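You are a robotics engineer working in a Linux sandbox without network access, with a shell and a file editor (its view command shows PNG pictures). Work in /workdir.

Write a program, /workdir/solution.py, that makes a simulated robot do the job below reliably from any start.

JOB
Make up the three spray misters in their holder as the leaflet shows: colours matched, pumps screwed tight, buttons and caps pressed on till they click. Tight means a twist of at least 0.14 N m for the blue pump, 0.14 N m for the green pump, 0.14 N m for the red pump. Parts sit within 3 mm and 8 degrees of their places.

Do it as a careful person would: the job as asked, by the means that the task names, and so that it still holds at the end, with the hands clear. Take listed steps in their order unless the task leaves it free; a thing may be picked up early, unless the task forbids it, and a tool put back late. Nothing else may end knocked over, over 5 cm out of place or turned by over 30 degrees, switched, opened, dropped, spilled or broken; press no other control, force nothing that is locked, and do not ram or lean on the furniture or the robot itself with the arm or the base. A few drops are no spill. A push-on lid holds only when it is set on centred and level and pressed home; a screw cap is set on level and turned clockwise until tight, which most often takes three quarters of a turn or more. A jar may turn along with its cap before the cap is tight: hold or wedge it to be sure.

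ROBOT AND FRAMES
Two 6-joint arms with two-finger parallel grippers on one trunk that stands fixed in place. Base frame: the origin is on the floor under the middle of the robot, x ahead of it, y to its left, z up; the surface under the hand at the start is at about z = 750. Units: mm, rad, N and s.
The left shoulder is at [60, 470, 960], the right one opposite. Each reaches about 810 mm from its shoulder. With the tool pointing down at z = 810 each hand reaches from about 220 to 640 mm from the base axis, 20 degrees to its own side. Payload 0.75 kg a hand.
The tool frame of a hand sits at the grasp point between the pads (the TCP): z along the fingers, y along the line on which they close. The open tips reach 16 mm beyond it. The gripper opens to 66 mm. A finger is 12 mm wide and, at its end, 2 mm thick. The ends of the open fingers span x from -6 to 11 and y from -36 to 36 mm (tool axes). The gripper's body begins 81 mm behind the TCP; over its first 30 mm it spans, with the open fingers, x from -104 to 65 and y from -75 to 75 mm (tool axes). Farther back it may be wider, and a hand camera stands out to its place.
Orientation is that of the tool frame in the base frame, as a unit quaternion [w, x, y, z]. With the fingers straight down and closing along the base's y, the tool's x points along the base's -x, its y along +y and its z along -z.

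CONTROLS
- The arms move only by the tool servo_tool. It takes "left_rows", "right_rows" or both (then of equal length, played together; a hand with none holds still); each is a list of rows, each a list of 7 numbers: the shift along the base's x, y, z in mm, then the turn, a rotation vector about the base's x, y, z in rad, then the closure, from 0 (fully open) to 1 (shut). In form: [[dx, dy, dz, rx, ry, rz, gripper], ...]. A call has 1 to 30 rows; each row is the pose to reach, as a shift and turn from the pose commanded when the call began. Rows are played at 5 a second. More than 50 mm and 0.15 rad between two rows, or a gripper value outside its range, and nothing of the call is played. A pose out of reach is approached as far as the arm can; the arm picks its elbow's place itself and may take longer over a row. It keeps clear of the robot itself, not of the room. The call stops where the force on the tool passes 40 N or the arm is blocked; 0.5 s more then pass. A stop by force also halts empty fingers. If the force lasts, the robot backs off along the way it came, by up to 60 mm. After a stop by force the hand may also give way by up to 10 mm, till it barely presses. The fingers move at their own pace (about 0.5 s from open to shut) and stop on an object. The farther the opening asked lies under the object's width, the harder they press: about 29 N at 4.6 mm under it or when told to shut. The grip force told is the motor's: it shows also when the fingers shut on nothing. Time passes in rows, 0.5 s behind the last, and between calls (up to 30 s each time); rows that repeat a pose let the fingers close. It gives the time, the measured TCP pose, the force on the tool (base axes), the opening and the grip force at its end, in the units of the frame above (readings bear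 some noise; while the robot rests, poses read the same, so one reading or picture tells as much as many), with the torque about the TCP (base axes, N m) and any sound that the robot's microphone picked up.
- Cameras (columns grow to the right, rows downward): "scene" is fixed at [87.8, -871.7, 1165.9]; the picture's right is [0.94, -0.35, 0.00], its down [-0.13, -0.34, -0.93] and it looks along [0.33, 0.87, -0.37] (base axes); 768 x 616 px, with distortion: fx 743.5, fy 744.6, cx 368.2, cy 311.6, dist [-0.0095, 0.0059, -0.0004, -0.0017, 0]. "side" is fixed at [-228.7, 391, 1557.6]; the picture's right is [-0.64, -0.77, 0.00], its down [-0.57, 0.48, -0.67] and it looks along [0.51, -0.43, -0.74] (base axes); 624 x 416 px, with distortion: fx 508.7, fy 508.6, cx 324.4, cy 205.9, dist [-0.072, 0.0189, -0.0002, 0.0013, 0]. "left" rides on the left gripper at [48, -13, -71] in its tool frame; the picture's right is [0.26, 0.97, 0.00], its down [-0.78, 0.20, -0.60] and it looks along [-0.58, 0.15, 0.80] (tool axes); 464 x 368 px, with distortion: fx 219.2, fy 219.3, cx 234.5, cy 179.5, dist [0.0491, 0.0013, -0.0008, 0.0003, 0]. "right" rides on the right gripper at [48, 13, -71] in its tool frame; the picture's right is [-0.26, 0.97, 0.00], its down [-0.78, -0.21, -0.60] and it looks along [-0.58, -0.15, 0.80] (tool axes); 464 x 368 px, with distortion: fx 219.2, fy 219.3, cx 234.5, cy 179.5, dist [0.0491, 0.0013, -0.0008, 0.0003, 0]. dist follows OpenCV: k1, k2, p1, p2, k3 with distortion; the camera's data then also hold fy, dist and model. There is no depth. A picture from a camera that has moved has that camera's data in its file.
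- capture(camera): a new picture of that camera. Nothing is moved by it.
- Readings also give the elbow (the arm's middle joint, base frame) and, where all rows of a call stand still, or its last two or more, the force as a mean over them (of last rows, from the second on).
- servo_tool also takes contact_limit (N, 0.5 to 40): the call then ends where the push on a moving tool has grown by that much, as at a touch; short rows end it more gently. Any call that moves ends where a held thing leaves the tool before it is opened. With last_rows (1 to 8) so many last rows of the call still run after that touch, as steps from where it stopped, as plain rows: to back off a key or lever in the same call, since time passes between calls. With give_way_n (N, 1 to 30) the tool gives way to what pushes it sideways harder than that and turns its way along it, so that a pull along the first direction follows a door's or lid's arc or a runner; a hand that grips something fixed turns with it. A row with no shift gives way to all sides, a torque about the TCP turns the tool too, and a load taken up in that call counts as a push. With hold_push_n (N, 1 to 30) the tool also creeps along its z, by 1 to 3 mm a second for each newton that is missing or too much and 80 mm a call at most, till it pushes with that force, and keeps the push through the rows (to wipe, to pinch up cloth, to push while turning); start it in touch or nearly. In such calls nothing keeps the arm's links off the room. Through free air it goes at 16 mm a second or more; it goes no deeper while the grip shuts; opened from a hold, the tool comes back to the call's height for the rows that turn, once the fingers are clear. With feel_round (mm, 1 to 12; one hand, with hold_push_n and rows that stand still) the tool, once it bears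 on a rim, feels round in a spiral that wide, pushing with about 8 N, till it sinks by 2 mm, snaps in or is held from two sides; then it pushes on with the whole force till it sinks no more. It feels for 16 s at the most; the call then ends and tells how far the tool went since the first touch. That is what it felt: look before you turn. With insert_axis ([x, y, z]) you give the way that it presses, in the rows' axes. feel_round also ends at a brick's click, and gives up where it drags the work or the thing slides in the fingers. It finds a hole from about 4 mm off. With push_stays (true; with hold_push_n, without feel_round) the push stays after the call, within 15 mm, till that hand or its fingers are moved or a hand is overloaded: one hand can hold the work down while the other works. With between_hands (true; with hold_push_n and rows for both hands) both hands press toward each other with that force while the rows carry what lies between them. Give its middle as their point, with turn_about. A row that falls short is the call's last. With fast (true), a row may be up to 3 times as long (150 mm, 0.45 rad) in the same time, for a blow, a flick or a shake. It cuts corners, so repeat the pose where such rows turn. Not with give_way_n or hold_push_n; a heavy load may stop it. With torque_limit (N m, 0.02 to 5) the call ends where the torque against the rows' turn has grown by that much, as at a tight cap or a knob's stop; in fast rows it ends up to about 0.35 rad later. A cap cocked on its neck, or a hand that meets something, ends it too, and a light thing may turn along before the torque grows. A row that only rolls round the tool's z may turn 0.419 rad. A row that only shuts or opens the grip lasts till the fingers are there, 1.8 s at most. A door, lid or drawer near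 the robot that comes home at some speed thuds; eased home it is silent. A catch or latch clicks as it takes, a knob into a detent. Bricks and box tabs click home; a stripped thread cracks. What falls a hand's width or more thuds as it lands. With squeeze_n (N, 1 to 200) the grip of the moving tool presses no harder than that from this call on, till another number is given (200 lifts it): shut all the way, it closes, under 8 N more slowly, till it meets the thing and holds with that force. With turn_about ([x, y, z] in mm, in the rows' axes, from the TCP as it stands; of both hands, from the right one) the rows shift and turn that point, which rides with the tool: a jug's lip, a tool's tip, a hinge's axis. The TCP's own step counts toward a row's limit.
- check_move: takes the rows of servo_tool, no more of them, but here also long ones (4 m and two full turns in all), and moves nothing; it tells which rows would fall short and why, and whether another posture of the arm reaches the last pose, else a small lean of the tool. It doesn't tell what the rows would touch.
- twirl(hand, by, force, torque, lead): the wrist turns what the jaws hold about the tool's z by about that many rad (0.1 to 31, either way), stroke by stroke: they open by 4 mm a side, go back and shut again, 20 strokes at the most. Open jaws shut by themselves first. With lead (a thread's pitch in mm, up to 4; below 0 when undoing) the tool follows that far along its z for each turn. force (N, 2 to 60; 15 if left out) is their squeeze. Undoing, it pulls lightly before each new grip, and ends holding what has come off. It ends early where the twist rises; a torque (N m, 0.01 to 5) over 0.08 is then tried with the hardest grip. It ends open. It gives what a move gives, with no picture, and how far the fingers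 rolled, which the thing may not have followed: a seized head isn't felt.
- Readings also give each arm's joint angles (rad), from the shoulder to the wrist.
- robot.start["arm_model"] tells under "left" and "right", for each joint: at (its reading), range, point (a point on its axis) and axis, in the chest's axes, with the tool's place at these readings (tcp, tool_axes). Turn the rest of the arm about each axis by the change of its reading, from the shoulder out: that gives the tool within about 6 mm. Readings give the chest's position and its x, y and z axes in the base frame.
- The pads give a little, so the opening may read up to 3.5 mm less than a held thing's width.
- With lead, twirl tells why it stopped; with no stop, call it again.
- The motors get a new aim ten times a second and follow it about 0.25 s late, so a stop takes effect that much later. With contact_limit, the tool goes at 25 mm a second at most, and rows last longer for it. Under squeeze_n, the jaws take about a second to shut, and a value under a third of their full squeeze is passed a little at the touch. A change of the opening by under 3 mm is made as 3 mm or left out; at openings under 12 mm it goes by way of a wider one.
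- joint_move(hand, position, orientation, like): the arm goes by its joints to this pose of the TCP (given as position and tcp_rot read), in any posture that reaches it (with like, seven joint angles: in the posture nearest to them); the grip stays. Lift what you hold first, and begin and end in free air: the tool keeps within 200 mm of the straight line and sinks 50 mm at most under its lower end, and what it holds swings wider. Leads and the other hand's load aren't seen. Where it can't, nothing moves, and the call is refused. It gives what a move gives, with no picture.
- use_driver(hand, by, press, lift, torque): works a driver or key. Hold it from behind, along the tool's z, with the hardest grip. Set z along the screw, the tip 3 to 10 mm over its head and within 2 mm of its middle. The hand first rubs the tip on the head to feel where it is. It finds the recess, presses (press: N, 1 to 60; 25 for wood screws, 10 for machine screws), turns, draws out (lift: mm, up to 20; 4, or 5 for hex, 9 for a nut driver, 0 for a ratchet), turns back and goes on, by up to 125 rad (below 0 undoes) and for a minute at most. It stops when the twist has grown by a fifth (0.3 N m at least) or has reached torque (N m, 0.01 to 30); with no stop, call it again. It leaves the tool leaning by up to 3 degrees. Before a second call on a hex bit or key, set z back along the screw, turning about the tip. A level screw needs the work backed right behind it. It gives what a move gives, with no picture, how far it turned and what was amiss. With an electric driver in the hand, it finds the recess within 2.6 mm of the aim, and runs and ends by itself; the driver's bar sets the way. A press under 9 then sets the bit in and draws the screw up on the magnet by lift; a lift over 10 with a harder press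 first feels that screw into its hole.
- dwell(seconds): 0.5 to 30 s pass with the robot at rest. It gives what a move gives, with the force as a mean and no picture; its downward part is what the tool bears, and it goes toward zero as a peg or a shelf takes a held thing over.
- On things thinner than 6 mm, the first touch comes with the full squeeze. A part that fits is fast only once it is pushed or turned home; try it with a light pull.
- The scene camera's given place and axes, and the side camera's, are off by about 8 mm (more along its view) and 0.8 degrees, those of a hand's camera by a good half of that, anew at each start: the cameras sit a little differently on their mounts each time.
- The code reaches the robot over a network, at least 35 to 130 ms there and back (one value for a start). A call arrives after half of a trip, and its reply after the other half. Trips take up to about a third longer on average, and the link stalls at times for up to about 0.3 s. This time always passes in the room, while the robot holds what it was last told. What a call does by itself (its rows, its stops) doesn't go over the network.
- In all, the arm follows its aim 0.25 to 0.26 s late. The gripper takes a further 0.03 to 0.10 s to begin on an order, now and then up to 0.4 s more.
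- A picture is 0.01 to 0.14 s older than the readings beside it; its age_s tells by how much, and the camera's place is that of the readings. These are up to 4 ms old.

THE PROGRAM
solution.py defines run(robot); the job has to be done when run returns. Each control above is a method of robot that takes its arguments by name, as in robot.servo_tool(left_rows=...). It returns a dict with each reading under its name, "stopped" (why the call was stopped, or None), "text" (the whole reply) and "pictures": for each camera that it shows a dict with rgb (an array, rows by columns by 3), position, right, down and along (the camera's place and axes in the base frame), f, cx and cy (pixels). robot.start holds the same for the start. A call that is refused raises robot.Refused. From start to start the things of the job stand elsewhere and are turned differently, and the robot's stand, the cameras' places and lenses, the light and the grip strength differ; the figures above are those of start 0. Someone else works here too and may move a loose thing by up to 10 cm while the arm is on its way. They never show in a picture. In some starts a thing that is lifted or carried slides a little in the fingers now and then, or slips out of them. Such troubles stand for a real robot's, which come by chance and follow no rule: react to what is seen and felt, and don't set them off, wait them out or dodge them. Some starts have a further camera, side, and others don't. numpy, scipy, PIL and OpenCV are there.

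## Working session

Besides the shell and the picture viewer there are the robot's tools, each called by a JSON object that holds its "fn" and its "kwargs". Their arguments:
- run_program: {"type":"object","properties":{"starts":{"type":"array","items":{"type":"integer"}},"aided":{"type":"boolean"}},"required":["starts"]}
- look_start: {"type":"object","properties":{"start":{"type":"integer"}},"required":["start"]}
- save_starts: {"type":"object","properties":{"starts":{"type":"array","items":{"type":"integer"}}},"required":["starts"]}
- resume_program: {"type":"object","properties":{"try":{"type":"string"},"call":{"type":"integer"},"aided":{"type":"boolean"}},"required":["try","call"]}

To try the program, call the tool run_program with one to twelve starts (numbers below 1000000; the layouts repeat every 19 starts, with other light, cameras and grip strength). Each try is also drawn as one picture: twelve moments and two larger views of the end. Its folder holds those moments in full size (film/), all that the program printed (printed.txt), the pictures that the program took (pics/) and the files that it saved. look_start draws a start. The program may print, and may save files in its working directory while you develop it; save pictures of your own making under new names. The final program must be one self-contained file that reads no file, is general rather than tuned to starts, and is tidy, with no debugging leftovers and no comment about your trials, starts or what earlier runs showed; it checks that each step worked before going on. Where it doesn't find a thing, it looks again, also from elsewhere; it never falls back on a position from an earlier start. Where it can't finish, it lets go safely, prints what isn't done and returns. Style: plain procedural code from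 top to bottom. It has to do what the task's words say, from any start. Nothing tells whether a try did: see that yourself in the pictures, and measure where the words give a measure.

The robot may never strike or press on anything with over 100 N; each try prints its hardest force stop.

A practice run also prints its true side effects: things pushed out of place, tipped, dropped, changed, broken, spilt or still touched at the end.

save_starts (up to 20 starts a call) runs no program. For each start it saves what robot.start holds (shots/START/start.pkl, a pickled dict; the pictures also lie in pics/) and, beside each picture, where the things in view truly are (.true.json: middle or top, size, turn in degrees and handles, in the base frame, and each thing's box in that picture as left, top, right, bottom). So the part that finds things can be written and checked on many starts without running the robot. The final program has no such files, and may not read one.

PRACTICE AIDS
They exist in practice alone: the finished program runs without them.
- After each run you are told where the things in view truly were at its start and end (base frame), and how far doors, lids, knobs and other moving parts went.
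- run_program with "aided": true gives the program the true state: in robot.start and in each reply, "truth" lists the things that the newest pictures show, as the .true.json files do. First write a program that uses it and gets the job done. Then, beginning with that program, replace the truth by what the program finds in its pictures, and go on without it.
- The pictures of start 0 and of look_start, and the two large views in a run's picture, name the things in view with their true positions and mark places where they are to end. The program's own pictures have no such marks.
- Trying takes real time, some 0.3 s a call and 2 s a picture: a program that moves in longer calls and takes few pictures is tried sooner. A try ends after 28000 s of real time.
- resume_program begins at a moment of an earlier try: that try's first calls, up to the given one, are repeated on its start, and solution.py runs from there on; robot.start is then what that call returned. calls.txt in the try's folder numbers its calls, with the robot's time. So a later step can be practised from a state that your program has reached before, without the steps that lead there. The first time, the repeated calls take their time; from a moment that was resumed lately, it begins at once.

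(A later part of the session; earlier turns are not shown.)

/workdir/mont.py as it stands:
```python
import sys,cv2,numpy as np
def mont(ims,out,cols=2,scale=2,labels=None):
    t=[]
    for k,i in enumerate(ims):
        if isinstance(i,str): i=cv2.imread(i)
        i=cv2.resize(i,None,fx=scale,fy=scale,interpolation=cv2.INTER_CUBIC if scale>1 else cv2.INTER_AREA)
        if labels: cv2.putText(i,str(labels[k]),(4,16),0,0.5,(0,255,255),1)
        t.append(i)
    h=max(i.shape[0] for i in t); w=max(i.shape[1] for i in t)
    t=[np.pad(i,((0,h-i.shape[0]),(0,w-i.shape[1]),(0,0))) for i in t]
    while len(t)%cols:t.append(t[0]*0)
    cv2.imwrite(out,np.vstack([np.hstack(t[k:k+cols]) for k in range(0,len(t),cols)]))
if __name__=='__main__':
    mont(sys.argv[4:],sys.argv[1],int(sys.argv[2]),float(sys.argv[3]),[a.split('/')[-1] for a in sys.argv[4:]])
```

```bash
cd /workdir; grep -v -e " look " runs/018_start19/log.txt | cut -c1-330
```

```text
[675] plan pumG 1 right [6.6 0. ]
[691] gap 28.2
[707] LOWERED pumG 12.7 [ 2.9  5.2 10.2]
[735]    step [-1.4 -0.7 -4.8] drop 0.8 went 0.0 behind 9.2 F [2.5 4.6 8.9]
[735] LOWERED pumG 4.8 [2.5 4.6 8.9]
[739] SEATED pumG 0.7 6.1 ([338.0, -23.0, 892.0], -42.0, 0, [874.0, 911.0])
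[754] AT [-0.2  0.7  0.4 -0.4  0.2 -0.3] [ 10.1   6.8  10.9   0.2  13.7 -18.4] [-16.   1.   0.]
[756] ROLLED [-0.  -0.1  0.1  0.1 -0.2  9.3] 28.6 [2.7 3.  7. ] [-27.   1.   7.]
[757] ROLLED [-0.1 -0.2  0.4  0.1 -0.5 18.8] 28.6 [2.4 2.8 6.5] [-22.  -7.   3.]
[758] ROLLED [-0.  -0.3  0.5 -0.1 -0.6 28.4] 28.6 [0.9 2.5 5.5] [-37.  18.   4.]
[759] ROLLED [ 0.1 -0.2  0.4 -0.3 -0.5 38. ] 28.6 [-0.9 -4.7  2.1] [-37.  21.   5.]
[760] OPEN [ 0.1 -0.2  0.4 -0.3 -0.5 38.1] [ 1.7  1.5 -1.5] [-8.  5.  4.]
[765] PUMP [  0.5  -0.2 109.8] ([339.0, -22.0, 890.0], 101.0, 0, [872.0, 909.0]) ([334.0, -25.0, 767.0], -71.0, 0, [750.0, 784.0])
[770] AT [ 0.7  0.5  0.3 -0.8  0.2 -0.2] [ 10.1   6.8  10.8   0.2  13.8 -18.5] [-15.   5.  -2.]
[772] ROLLED [-0.1 -0.1  0.2  0.2 -0.2  9.3] 28.6 [ 1.7  0.5 -0.6] [8. 1. 5.]
[773] ROLLED [-0.  -0.3  0.5  0.1 -0.5 18.9] 28.2 [ 1.   1.8 -2.1] [ 19. -14.   4.]
[774] ROLLED [ 0.  -0.3  0.6 -0.  -0.6 28.5] 28.2 [ 3.6  5.5 -0.1] [-15.   7.  -1.]
[775] ROLLED [ 0.1 -0.3  0.5 -0.2 -0.5 38.1] 28.2 [-1.6 -2.9 -0.9] [16. -8. -1.]
[776] OPEN [ 0.1 -0.3  0.4 -0.2 -0.5 38.1] [-0.5  0.3  2.3] [ 4. -5.  5.]
[781] PUMP [  0.4  -0.2 108.2] ([339.0, -23.0, 888.0], -116.0, 0, [870.0, 907.0]) ([334.0, -25.0, 767.0], -71.0, 0, [750.0, 784.0])
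[789] AT [ 0.5  0.3  0.5 -0.6  0.3  0.4] [ 10.1   6.8  11.    0.2  13.6 -18.6] [-10.   3.   6.]
[791] ROLLED [-0.1 -0.1  0.1  0.2 -0.2  9.3] 27.5 [4.7 6.  4.4] [-23.   7.   5.]
[792] ROLLED [-0.1 -0.2  0.4  0.1 -0.5 18.9] 27.5 [2.2 4.5 4.2] [-23.  16.   1.]
[793] ROLLED [ 0.  -0.3  0.5 -0.1 -0.6 28.5] 27.5 [1.9 3.4 2.8] [-15.  13.   4.]
[794] ROLLED [ 0.1 -0.3  0.4 -0.2 -0.4 38.1] 27.5 [0.9 0.9 1.8] [-20.  19.   1.]
[795] OPEN [ 0.1 -0.3  0.4 -0.2 -0.5 38.1] [ 0.  -0.8  0. ] [-12.   3.   2.]
[800] PUMP [  0.4  -0.1 106.4] ([338.0, -23.0, 887.0], 27.0, 0, [868.0, 905.0]) ([334.0, -25.0, 767.0], -71.0, 0, [750.0, 784.0])
[803] AT [-2.6 -0.6 -0.3 -1.1  0.8  0.4] [ 10.1   6.8  11.1   0.2  13.7 -18.6] [-15.   3.  -3.]
[805] ROLLED [-0.  -0.1  0.2  0.1 -0.3  9.2] 28.2 [3.7 5.8 0.4] [17. -9. 16.]
[806] STOPPED servo_tool stopped in row 6 (right hand): the torque grew by the amount asked; the commanded pose is now the measured one | t: 1004.7 stopped in row 6 (right hand): the torque grew by the amount asked; the commanded pose is now the measured one
[806] STOP [-0.1 -0.1  0.3  0.1 -0.4 13.2] 27.9 [3.7 4.5 2.9] [-25.  10.   0.]
[807] ([338.0, -26.0, 887.0], -44.0, 1, [868.0, 906.0]) ([334.0, -25.0, 767.0], -71.0, 0, [750.0, 784.0])
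[808] HELD [-0.  -0.3  0.6  0.  -0.9 13.2] 27.5 [3.  7.4 1.2] [-28.  36.  -2.]
[809] OPEN [-0.1 -0.3  0.6  0.1 -0.9 13.2] [ 2.   4.1 -0.4] [-13.   7.  -3.]
[813] PUMP [  0.6  -0.3 105.8] ([339.0, -23.0, 886.0], -43.0, 0, [868.0, 905.0]) ([334.0, -25.0, 767.0], -71.0, 0, [750.0, 784.0])
[824] AT [-0.3 -0.4  0.3  0.1  0.1  0.3] [ 10.1   6.7  11.3   0.3  13.3 -18.6] [-8.  6.  2.]
[826] STOPPED servo_tool stopped in row 3 (right hand): the torque grew by the amount asked; the commanded pose is now the measured one | t: 1024.6 stopped in row 3 (right hand): the torque grew by the amount asked; the commanded pose is now the measured one
[826] STOP [-0.   0.  -0.   0.   0.   0.4] 28.2 [-0.3 -2.  -0.5] [16. -9. -4.]
[827] ([339.0, -23.0, 886.0], -40.0, 0, [868.0, 905.0]) ([334.0, -25.0, 767.0], -71.0, 0, [750.0, 784.0])
[828] HELD [ 0.  -0.   0.1 -0.1 -0.1  0.4] 28.2 [1.5 3.6 8.9] [-26.  26.  -5.]
[829] MORE [ 0.5 -0.6  1.3 -1.4 -2.   6.6] 28.2 [1.7 4.1 8.6] [-29.  19.   4.]
[830] MORE [ 0.6 -0.6  1.3 -1.6 -2.   9.2] 28.2 [-0.1 -1.5  5.4] [4. 9. 6.]
[831] MORE [ 0.8 -0.6  1.3 -1.9 -2.  11.7] 28.2 [-1.2 -2.   5.3] [ 4.  7. 11.]
[832] MORE [ 0.8 -1.   2.  -2.2 -2.7 13.6] 28.2 [ 0.8  2.5 10.6] [-36.  18.  17.]
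[833] MORE [ 0.9 -1.1  2.1 -2.3 -2.4 16.1] 28.2 [-1.2 -2.9  5.1] [ 0. -6. 32.]
[834] MORE [ 0.9 -0.8  1.7 -2.2 -1.9 18.6] 28.2 [-2.7 -5.3  1.7] [  9. -11.  29.]
[835] MORE [ 0.9 -1.   2.1 -2.6 -2.6 22.8] 27.9 [1.8 4.5 8.7] [-22.  16.  21.]
[836] MORE [ 1.  -1.   2.1 -2.6 -2.4 25.8] 27.9 [-2.2 -3.   2.6] [ 10. -11.  24.]
[837] ([339.0, -23.0, 886.0], -45.0, 0, [867.0, 905.0]) ([334.0, -25.0, 767.0], -71.0, 0, [750.0, 784.0])
[838] OPEN [ 0.1 -0.1  0.2 -0.3 -0.2  2.9] [ 0.3 -0.4 -1.8] [  8. -11.  -2.]
[842] RAW [0, 0] None t: 1044.9 0.0 6.274290744893536
[843] RAW [10, 20, 30, 20, 10, 0] None t: 1046.1 right hand out of reach, approached as far as the arm can: row 2 (row 2: the arm is stretched; short by 5.0 mm and 0.0 rad) 14.997124754497184 2.9121048193656787
[844] RAW [0, 0] None t: 1047.0 15.277854235161216 2.810798614453544
[845] RAW [20, 40, 60, 40, 20, 0] None t: 1047.8 right hand out of reach, approached as far as the arm can: row 1 (row 1: the arm is stretched; short by 19.0 mm and 0.0 rad) 15.33940903800597 2.810168951513453
[846] RAW [0, 0] None t: 1048.8 15.400963840850759 2.809539288573362
[847] RAW [-20, -40] None t: 1049.8 -21.119084261985584 8.689353955480206
[848] RAW [20, 40] None t: 1050.8 15.181789163031516 2.927592892833432
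[849] RAW [20, 40, 60] None t: 1051.6 right hand out of reach, approached as far as the arm can: row 1 (row 1: the arm is stretched; short by 19.0 mm and 0.0 rad) 15.979677936821234 2.785048997475797
[850] RAW [-20, -40, -60] None t: 1052.8 -41.334425279134415 10.333199717169615
[851] RAW [30, 60, 90, 120, 90, 60, 30, 0] None t: 1054.2 right hand out of reach, approached as far as the arm can: row 3 (row 3: the arm is stretched; short by 30.0 mm and 0.0 rad) 16.418027292459698 2.6043941422304084
[852] RAW [-30, -60] None t: 1055.3 -42.88076108597881 10.449480648991258
```

```bash
cd /workdir; awk -F'[][]' '$2>=1168 && $2<=1253' runs/017_start1/log.txt | cut -c1-200 | grep -v "  step" | head -34; python mont.py /tmp/m.jpg 2 0.9 $(ls runs/017_start1/o11[89]*.jpg | tail -4)
```

```text
[1168] look r [340.8  73.1 947.3] but:0.82 pumR:0.91 rinR:0.92 
[1168] SEATED but 1.2 0.6 ([333.0, 82.0, 905.0], -76.0, 0, [898.0, 913.0])
[1168] CHECKPOINT button1
[1168] plan but 1 right [361.9   0. ]
[1170] look r [ 387.7 -370.3  820.5] but:1.00 cap:0.74 cap:0.79 but:0.76 
[1174] look r [ 386.3 -372.3  796.9] but:1.00 cap:0.72 cap:0.62 
[1179] look r [ 386.3 -372.9  781.4] but:0.91 cap:0.64 cap:0.63 
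[1183] gap 12.6
[1184] look r [ 384.9 -372.9  774.5] but:0.86 cap:0.70 cap:0.51 gap 12.6 held p=[1.6 0.4 8.4] ax=[-0.9  0.2]
[1186] look r [ 383.4 -374.4  799.5] but:0.85 cap:0.61 cap:0.62 gap 12.6 held p=[1.5 0.4 8.5] ax=[-0.9  0.2]
[1188] look r [381.4 -15.6 947.9] but:1.00 pumG:0.86 botG:1.00 rinG:1.00 hol:0.98 gap 12.3 held p=[2.2 0.4 9.7] ax=[ 0.9 -0. ]
[1190] look r [380.1 -15.5 938.3] but:0.92 pumG:0.80 botG:0.97 rinG:0.96 hol:0.95 gap 12.3 held p=[2.3 0.4 9.6] ax=[ 1.1 -0.1]
[1197] look r [381.2 -12.5 928.2] but:0.92 botG:0.94 rinG:1.00 hol:0.98 gap 12.3 held p=[2.4 0.5 9.5] ax=[ 1.1 -0.1]
[1200] LOWERED but 9.1 [5.4 6.8 8.3]
[1204] look r [380.1 -12.3 950.6] but:0.92 pumG:0.78 botG:0.94 rinG:1.00 hol:0.99 gap 12.3 held p=[2.4 0.5 9.5] ax=[ 1.2 -0.1]
[1207] look r [380.  -12.6 939.8] but:1.00 pumG:0.71 botG:0.94 rinG:1.00 hol:0.98 gap 12.3 held p=[ 2.9  0.6 11.1] ax=[2.3 0.2]
[1212] look r [380.7 -11.8 930.4] but:0.93 botG:0.94 rinG:1.00 hol:0.97 gap 12.3 held p=[ 3.1  0.6 10.7] ax=[2.7 0.3]
[1213] LOWERED but 10.5 [3.6 6.8 9.8]
[1218] look r [381.3 -11.6 946.3] but:1.00 pumG:0.75 botG:0.97 rinG:1.00 hol:0.98 gap 12.3 held p=[ 3.1  0.6 10.7] ax=[3.  0.3]
[1221] look r [378.8 -11.5 936. ] but:1.00 botG:0.88 rinG:1.00 hol:0.97 gap 12.3 held p=[ 3.3  0.7 10.5] ax=[3.4 0.5]
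[1224] look r [381.7 -10.7 930.3] but:1.00 botG:0.91 rinG:1.00 hol:0.96 gap 12.3 held p=[ 3.4  0.7 10.3] ax=[3.6 0.5]
[1225] LOWERED but 10.9 [ 5.1  6.9 10. ]
[1229] look r [382.5  -9.4 941.8] but:1.00 pumG:0.83 botG:0.88 rinG:1.00 hol:0.96 gap 12.3 held p=[ 3.4  0.7 10.2] ax=[3.8 0.6]
[1231] look r [381.1 -11.2 930.2] but:1.00 botG:0.88 rinG:1.00 hol:0.98 gap 12.3 held p=[ 3.6  0.8 10. ] ax=[3.9 0.6]
[1234] LOWERED but 11.0 [6.7 9.2 8.1]
[1238] look r [381.5 -12.6 942.3] but:1.00 botG:0.91 rinG:1.00 hol:0.94 gap 12.3 held p=[3.7 0.8 9.9] ax=[4.  0.7]
[1240] look r [382.3 -11.4 937.4] but:1.00 botG:0.88 rinG:1.00 hol:0.94 gap 12.3 held p=[3.8 0.8 9.7] ax=[4.1 0.8]
[1242] look r [381.9 -11.5 925. ] but:1.00 botG:0.94 rinG:1.00 hol:0.98 gap 12.3 held p=[3.8 0.9 9.6] ax=[4.  0.8]
[1243] look r [381.9 -11.5 925. ] but:1.00 botG:0.94 rinG:1.00 hol:0.99 gap 12.3 held p=[3.9 0.9 9.6] ax=[4.  0.9]
[1248] LOWERED but 5.1 [5.1 8.5 8.4]
[1249] SOUND ['heard: snap']
[1253] TRUTH green bottle [373. -10. 822.] 1 -> [372. -11. 842.] 2
[1253] TRUTH dip tube [373. -10. 828.] 1 -> [373. -11. 847.] 2
[1253] look r [383.4 -11.6 943.4] but:1.00 pumG:0.38 botG:0.62 rinG:0.25 hol:0.88 gap 12.3 held p=[3.9 0.9 9.6] ax=[4.  0.9]
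```

View /tmp/m.jpg

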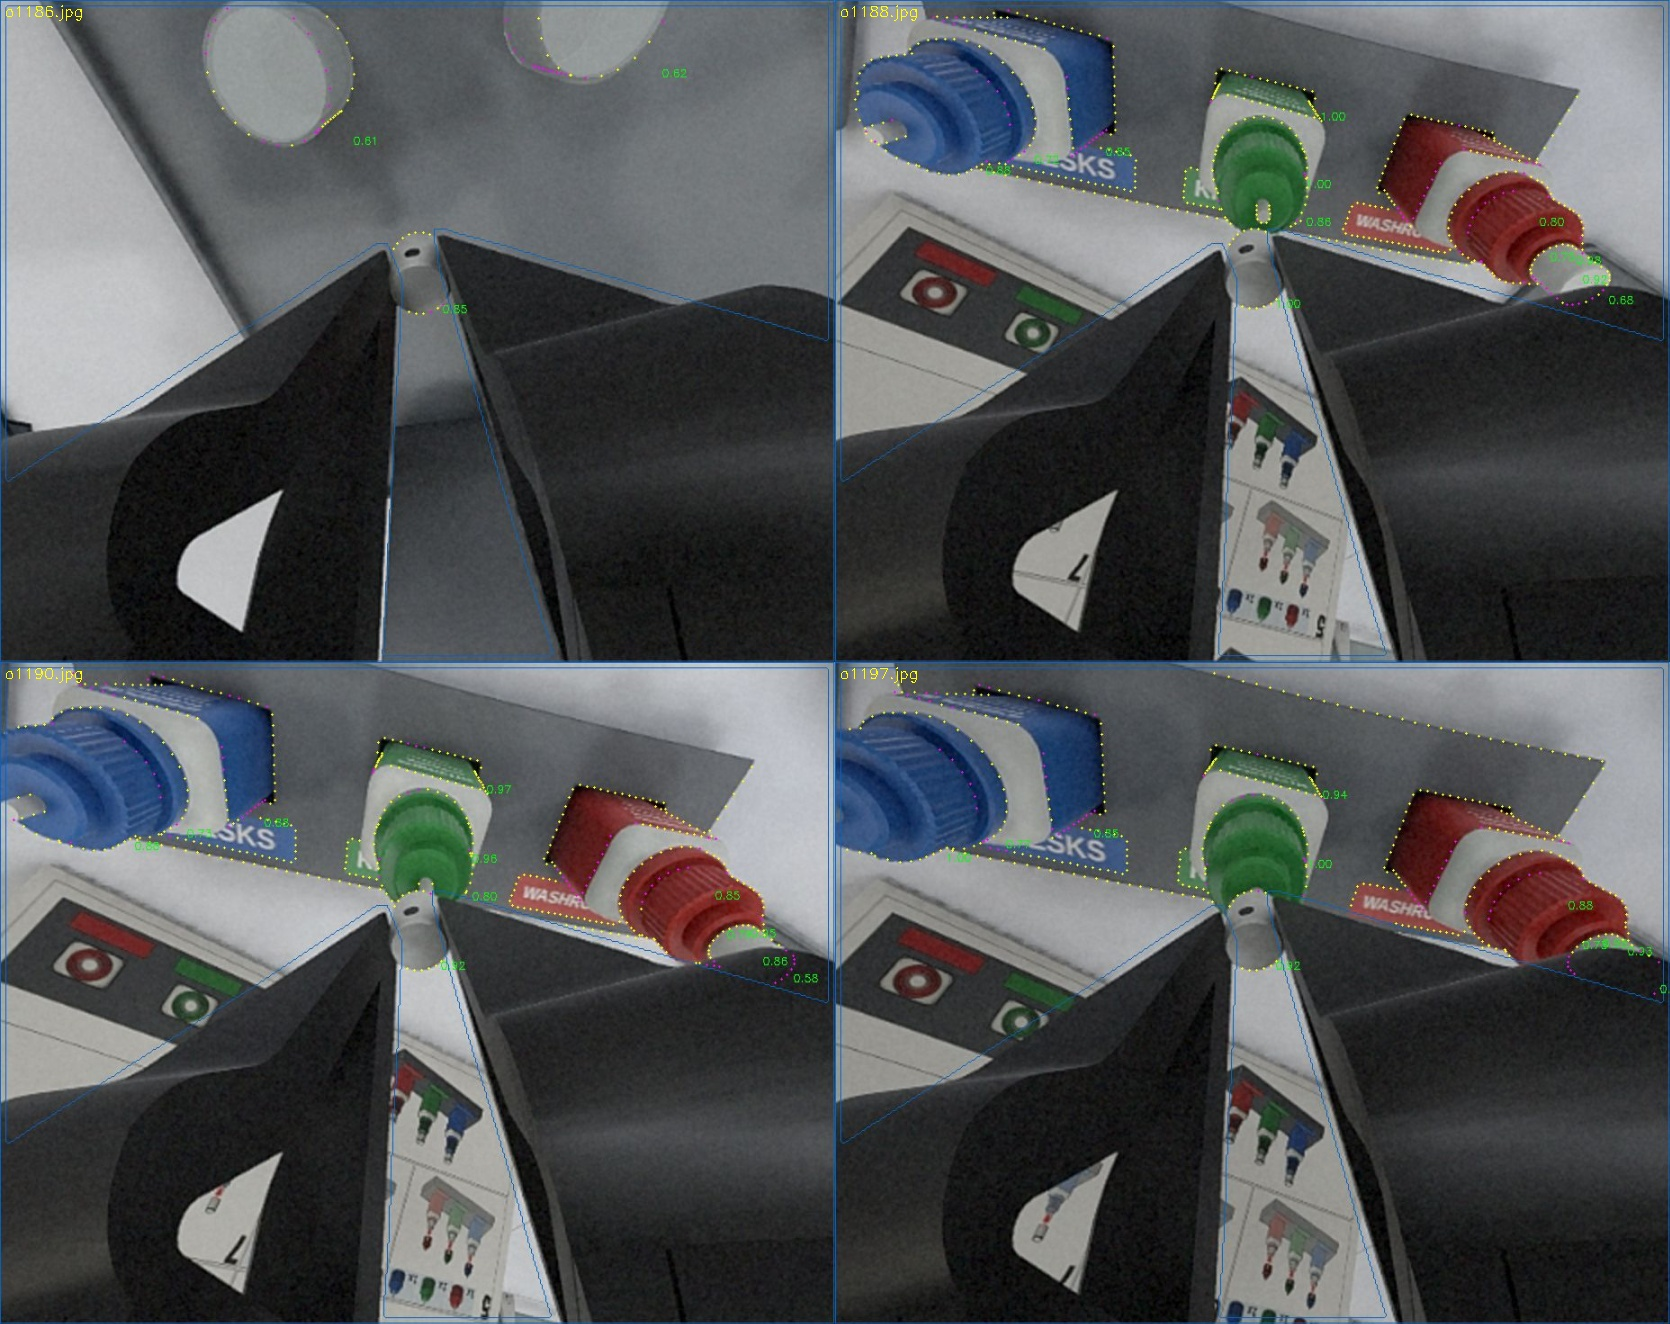

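```bash
cd /workdir && wc -l src/*.py dev/*.py && cat build.sh && cat src/a_geo.py src/b_est.py
```

```text
   105 src/a_geo.py
   131 src/b_est.py
   223 src/c_vis.py
   214 src/d_look.py
   182 src/e_move.py
   152 src/f_survey.py
   305 src/g_ops.py
   153 src/h_holder.py
   162 src/i_job.py
    87 dev/common.py
    11 dev/draw.py
     4 dev/ed.py
     0 dev/full.py
    58 dev/m1.py
    72 dev/m2.py
    11 dev/m3.py
    49 dev/m4.py
     6 dev/off.py
    25 dev/replay.py
    50 dev/t_bias.py
    88 dev/t_cal.py
    20 dev/t_cal2.py
    23 dev/t_drag.py
    12 dev/t_lay.py
    11 dev/t_map.py
    28 dev/t_off.py
  2182 total
#!/bin/bash
# usage: build.sh [dev-main]
cd /workdir
if [ -z "$1" ]; then cat src/[a-z]_*.py > solution.py; else cat src/[a-z]_*.py dev/common.py dev/$1.py > solution.py; fi
python -c "import ast;ast.parse(open('/workdir/solution.py').read())"
"""Makes up three spray misters in their holder, guided by the two hand cameras.

Units are mm, rad and N; a pose is a 4 x 4 matrix. Every part is drawn about its upright z axis from its foot.
"""
import re
from types import SimpleNamespace as Record

import cv2
import numpy as np
from scipy.sparse import coo_matrix, csgraph
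from scipy.spatial.transform import Rotation

RED, GREEN, BLUE, GREY, EITHER = range(5)
COLOURS = {RED: 'red', GREEN: 'green', BLUE: 'blue'}
UP = np.array([0., 0., 1.])
TABLE, TRAY = 750., 753.8

HOLDER_SIZE, POCKET_SIZE, LABEL_SIZE = (310., 100., 34.), (51.2, 41.4), (72., 20.)
POCKET_X, POCKET_Y, LABEL_Y = {BLUE: -100., GREEN: 0., RED: 100.}, 5., -34.
BOTTLE_HALF, BOTTLE_CORNER, SLEEVE = (24.1, 19.1), 6.7, (7.8, 78.3)

# The round bodies of each part as (radius, foot, top, chamfer at the top), and its bore.
DRUMS = dict(bottle=[(11.9, 94., 120., 0.)], ring=[(17.5, 0., 9.5, .7)],
             tube=[(2.1, 0., 96., 0.), (7.4, 96., 112.5, 0.), (11.5, 112.5, 114.5, 0.)],
             pump=[(15., 0., 19., 1.3), (9.9, 19., 26.8, .3), (2., 26.8, 36.7, 0.)],
             button=[(7., 0., 14.5, .3)], cap=[(11., 0., 29., 0.)])
BORE = dict(bottle=9.15, ring=12.75, tube=6.25)

# The inner face of a finger in the tool frame: its two tip corners, the ways of its edges from there, the pad's middle.
TIP_A, TIP_B = np.array([7.98, .75, 16.8]), np.array([-1.92, .4, 15.8])
EDGE_A, EDGE_B = np.array([.197, .45, -1.]), np.array([-.35, .094, -1.])
PAD = np.array([3., 0., 10.])
OPEN = 66.


class Setback(Exception):
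    """A step has not worked."""


# ---------------------------------------------------------------- poses

def rot(w):
    return cv2.Rodrigues(np.asarray(w, float))[0]


def rotvec(R):
    return Rotation.from_matrix(R).as_rotvec()


def pose(p=(0, 0, 0), R=np.eye(3)):
    T = np.eye(4)
    T[:3, :3], T[:3, 3] = R, p
    return T


def inv(T):
    return pose(-T[:3, :3].T @ T[:3, 3], T[:3, :3].T)


def apply(T, points):
    return np.asarray(points, float) @ T[:3, :3].T + T[:3, 3]


def nudged(T, step):
    return pose(T[:3, 3] + step[:3], rot(step[3:]) @ T[:3, :3])


def between(A, B):
    """The step that takes pose A to pose B."""
    return np.r_[B[:3, 3] - A[:3, 3], rotvec(B[:3, :3] @ A[:3, :3].T)]


def raised(T, height):
    return pose(T[:3, 3] + height * UP, T[:3, :3])


def unit(v):
    return v / np.maximum(np.linalg.norm(v, axis=-1, keepdims=True), 1e-12)


def heading(v):
    return np.arctan2(v[1], v[0])


def wrapped(angle, period=2 * np.pi):
    return (angle + period / 2) % period - period / 2


def carried(lever):
    """Turns a small step of a frame into the step of a frame fixed to it at this lever."""
    A = np.eye(6)
    A[:3, 3:] = np.cross(np.eye(3), lever).T
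    return A


def both(R):
    return np.kron(np.eye(2), R)


def hand_pose(pad, azimuth, tilt=0.):
    """The tool with its pads at this point, closing level, its fingers leaning by tilt toward the azimuth."""
    R = rot(azimuth * UP) @ rot([0, np.pi - tilt, 0])
    return pose(np.asarray(pad, float) - R @ PAD, R)


# ---------------------------------------------------------------- what is known of arms and things
# One Kalman filter holds the errors of both arms' readings and the poses of all things.

JOINTS = [0, 1, 3, 4, 5, 6]
# Joint offsets, joint sag, shift and lean of the shoulder, offset of the tool, and a rest that changes with posture.
ARM_ERRORS = np.r_[[.04] * 6, [.03] * 4, [8.] * 3, [.01] * 2, [1.5] * 3, [.005] * 3, [.6] * 3, [.002] * 3]
POSTURE = slice(21, 27)


def add_states(world, spread):
    n = len(world.cov)
    world.cov = np.pad(world.cov, (0, len(spread)))
    world.cov[n:, n:] = np.diag(np.square(spread))
    return slice(n, n + len(spread))


def new_hand(world, name):
    start = world.robot.start
    model, lens = start['arm_model'][name], start['pictures'][name]
    chest = np.array(start['chest position'])
    tool = pose(model['tcp'] + chest, Rotation.from_matrix(np.transpose(model['tool_axes'])).as_matrix())
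    axes = Rotation.from_matrix(np.transpose([lens['right'], lens['down'], lens['along']])).as_matrix()
    hand = Record(kind='hand', parent=None, name=name, tool=tool, at=np.array(model['at'])[JOINTS], range=np.array(model['range'])[JOINTS],
                  axes=unit(np.array(model['axis'])[JOINTS]), points=np.array(model['point'])[JOINTS] + chest,
                  error=np.zeros(len(ARM_ERRORS)), states=add_states(world, ARM_ERRORS), lens=lens,
                  mount=inv(tool) @ pose(lens['position'], axes), closure=0., gap=OPEN, held=None,
                  sent=tool, sag=np.zeros(6), way=0., parked=False)
    hand.q, hand.shoulder = hand.at, hand.points[1]
    return hand


def chain(hand, q):
    """The tool's pose as the robot reads it at these joint angles, and its Jacobian."""
    T, axes, points = np.eye(4), [], []
    for axis, point, angle in zip(hand.axes, hand.points, q - hand.at):
        axes.append(T[:3, :3] @ axis)
        points.append(apply(T, point))
        R = rot(axis * angle)
        T = T @ pose(point - R @ point, R)
    T = T @ hand.tool
    return T, np.vstack([np.cross(axes, T[:3, 3] - points).T, np.transpose(axes)])


def true_chain(hand, q):
    """The tool's true pose at these readings, and how it changes with the arm's errors."""
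    e = hand.error
    load = chain(hand, q)[1][2, 1:5] / 500
    T, J = chain(hand, q + e[:6] + np.r_[0, e[6:10] * load, 0])
    lean = rot([e[13], e[14], 0])
    tool = e[15:21] + e[POSTURE]
    T = pose(hand.shoulder + e[10:13] - lean @ hand.shoulder, lean) @ T @ pose(tool[:3], rot(tool[3:]))
    return T, np.hstack([J, J[:, 1:5] * load, carried(T[:3, 3] - hand.shoulder)[:, :5], both(T[:3, :3]), both(T[:3, :3])])


def take_readings(world, hand, reply):
    angles = np.array(reply[hand.name + '_joint angles'])[JOINTS]
    w, x, y, z = reply[hand.name + '_tcp_rot']
    T, J = chain(hand, angles)
    miss = between(T, pose(reply[hand.name + '_position'], Rotation.from_quat([x, y, z, w]).as_matrix()))
    weight = 1 / np.r_[[.08] * 3, [8e-4] * 3] ** 2
    q = angles + np.linalg.solve(J.T * weight @ J + np.eye(6) / 5e-4 ** 2, J.T * weight @ miss)
    kept = np.exp(-np.linalg.norm(q - hand.q) / 1.5)
    rest = np.arange(len(world.cov))[hand.states][POSTURE]
    hand.error[POSTURE] *= kept
    world.cov[rest] *= kept
    world.cov[:, rest] *= kept
    world.cov[rest, rest] += (1 - kept ** 2) * ARM_ERRORS[POSTURE] ** 2
    hand.q, hand.gap, hand.force = q, reply[hand.name + '_finger_gap'], np.array(reply[hand.name + '_ft_force'])


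def new_thing(world, kind, colour, T, spread, parent=None):
    """A thing lies at T in its parent's frame: the room, the holder, a bottle or a hand."""
    thing = Record(kind=kind, colour=colour, T=T, parent=parent, support=None, hits=0, misses=0, home=None, clicked=False)
    spare = world.spare.pop() if world.spare else None
    thing.states = spare or add_states(world, spread)
    reset(world, thing, T, spread, parent)
    world.things.append(thing)
    return thing


def forget(world, thing):
    world.things[:] = [t for t in world.things if t is not thing]
    world.spare.append(thing.states)


def reset(world, thing, T, spread, parent):
    thing.T, thing.parent = T, parent
    world.cov[thing.states] = world.cov[:, thing.states] = 0
    loosen(world, thing, spread)


def loosen(world, thing, spread):
    world.cov[thing.states, thing.states] += np.diag(np.square(spread))


def locate(world, thing):
    """A thing's pose in the room, and how it changes with the filter's states."""
    F = np.zeros((6, len(world.cov)))
    if thing is None:
        return np.eye(4), F
    if thing.kind == 'hand':
        T, F[:, thing.states] = true_chain(thing, thing.q)
        return T, F
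    base, F = locate(world, thing.parent)
    T = base @ thing.T
    F = carried(T[:3, 3] - base[:3, 3]) @ F
    F[:, thing.states] += both(base[:3, :3])
    return T, F


def place_of(thing):
    if thing is None:
        return np.eye(4)
    return true_chain(thing, thing.q)[0] if thing.kind == 'hand' else place_of(thing.parent) @ thing.T


def correct(world, change):
    for hand in world.hands:
        hand.error += change[hand.states]
    for thing in world.things:
        thing.T = nudged(thing.T, change[thing.states])


def stand_upright(world, thing, height):
    """Tells the filter that a thing stands upright at this height in its parent."""
    states = np.arange(thing.states.start + 2, thing.states.start + 5)
    gain = world.cov[:, states] @ np.linalg.inv(world.cov[np.ix_(states, states)] + np.diag(np.square([.3, .003, .003])))
    world.cov = world.cov - gain @ world.cov[states]
    correct(world, gain @ [height - thing.T[2, 3], *np.cross(thing.T[:3, 2], UP)[:2]])
```

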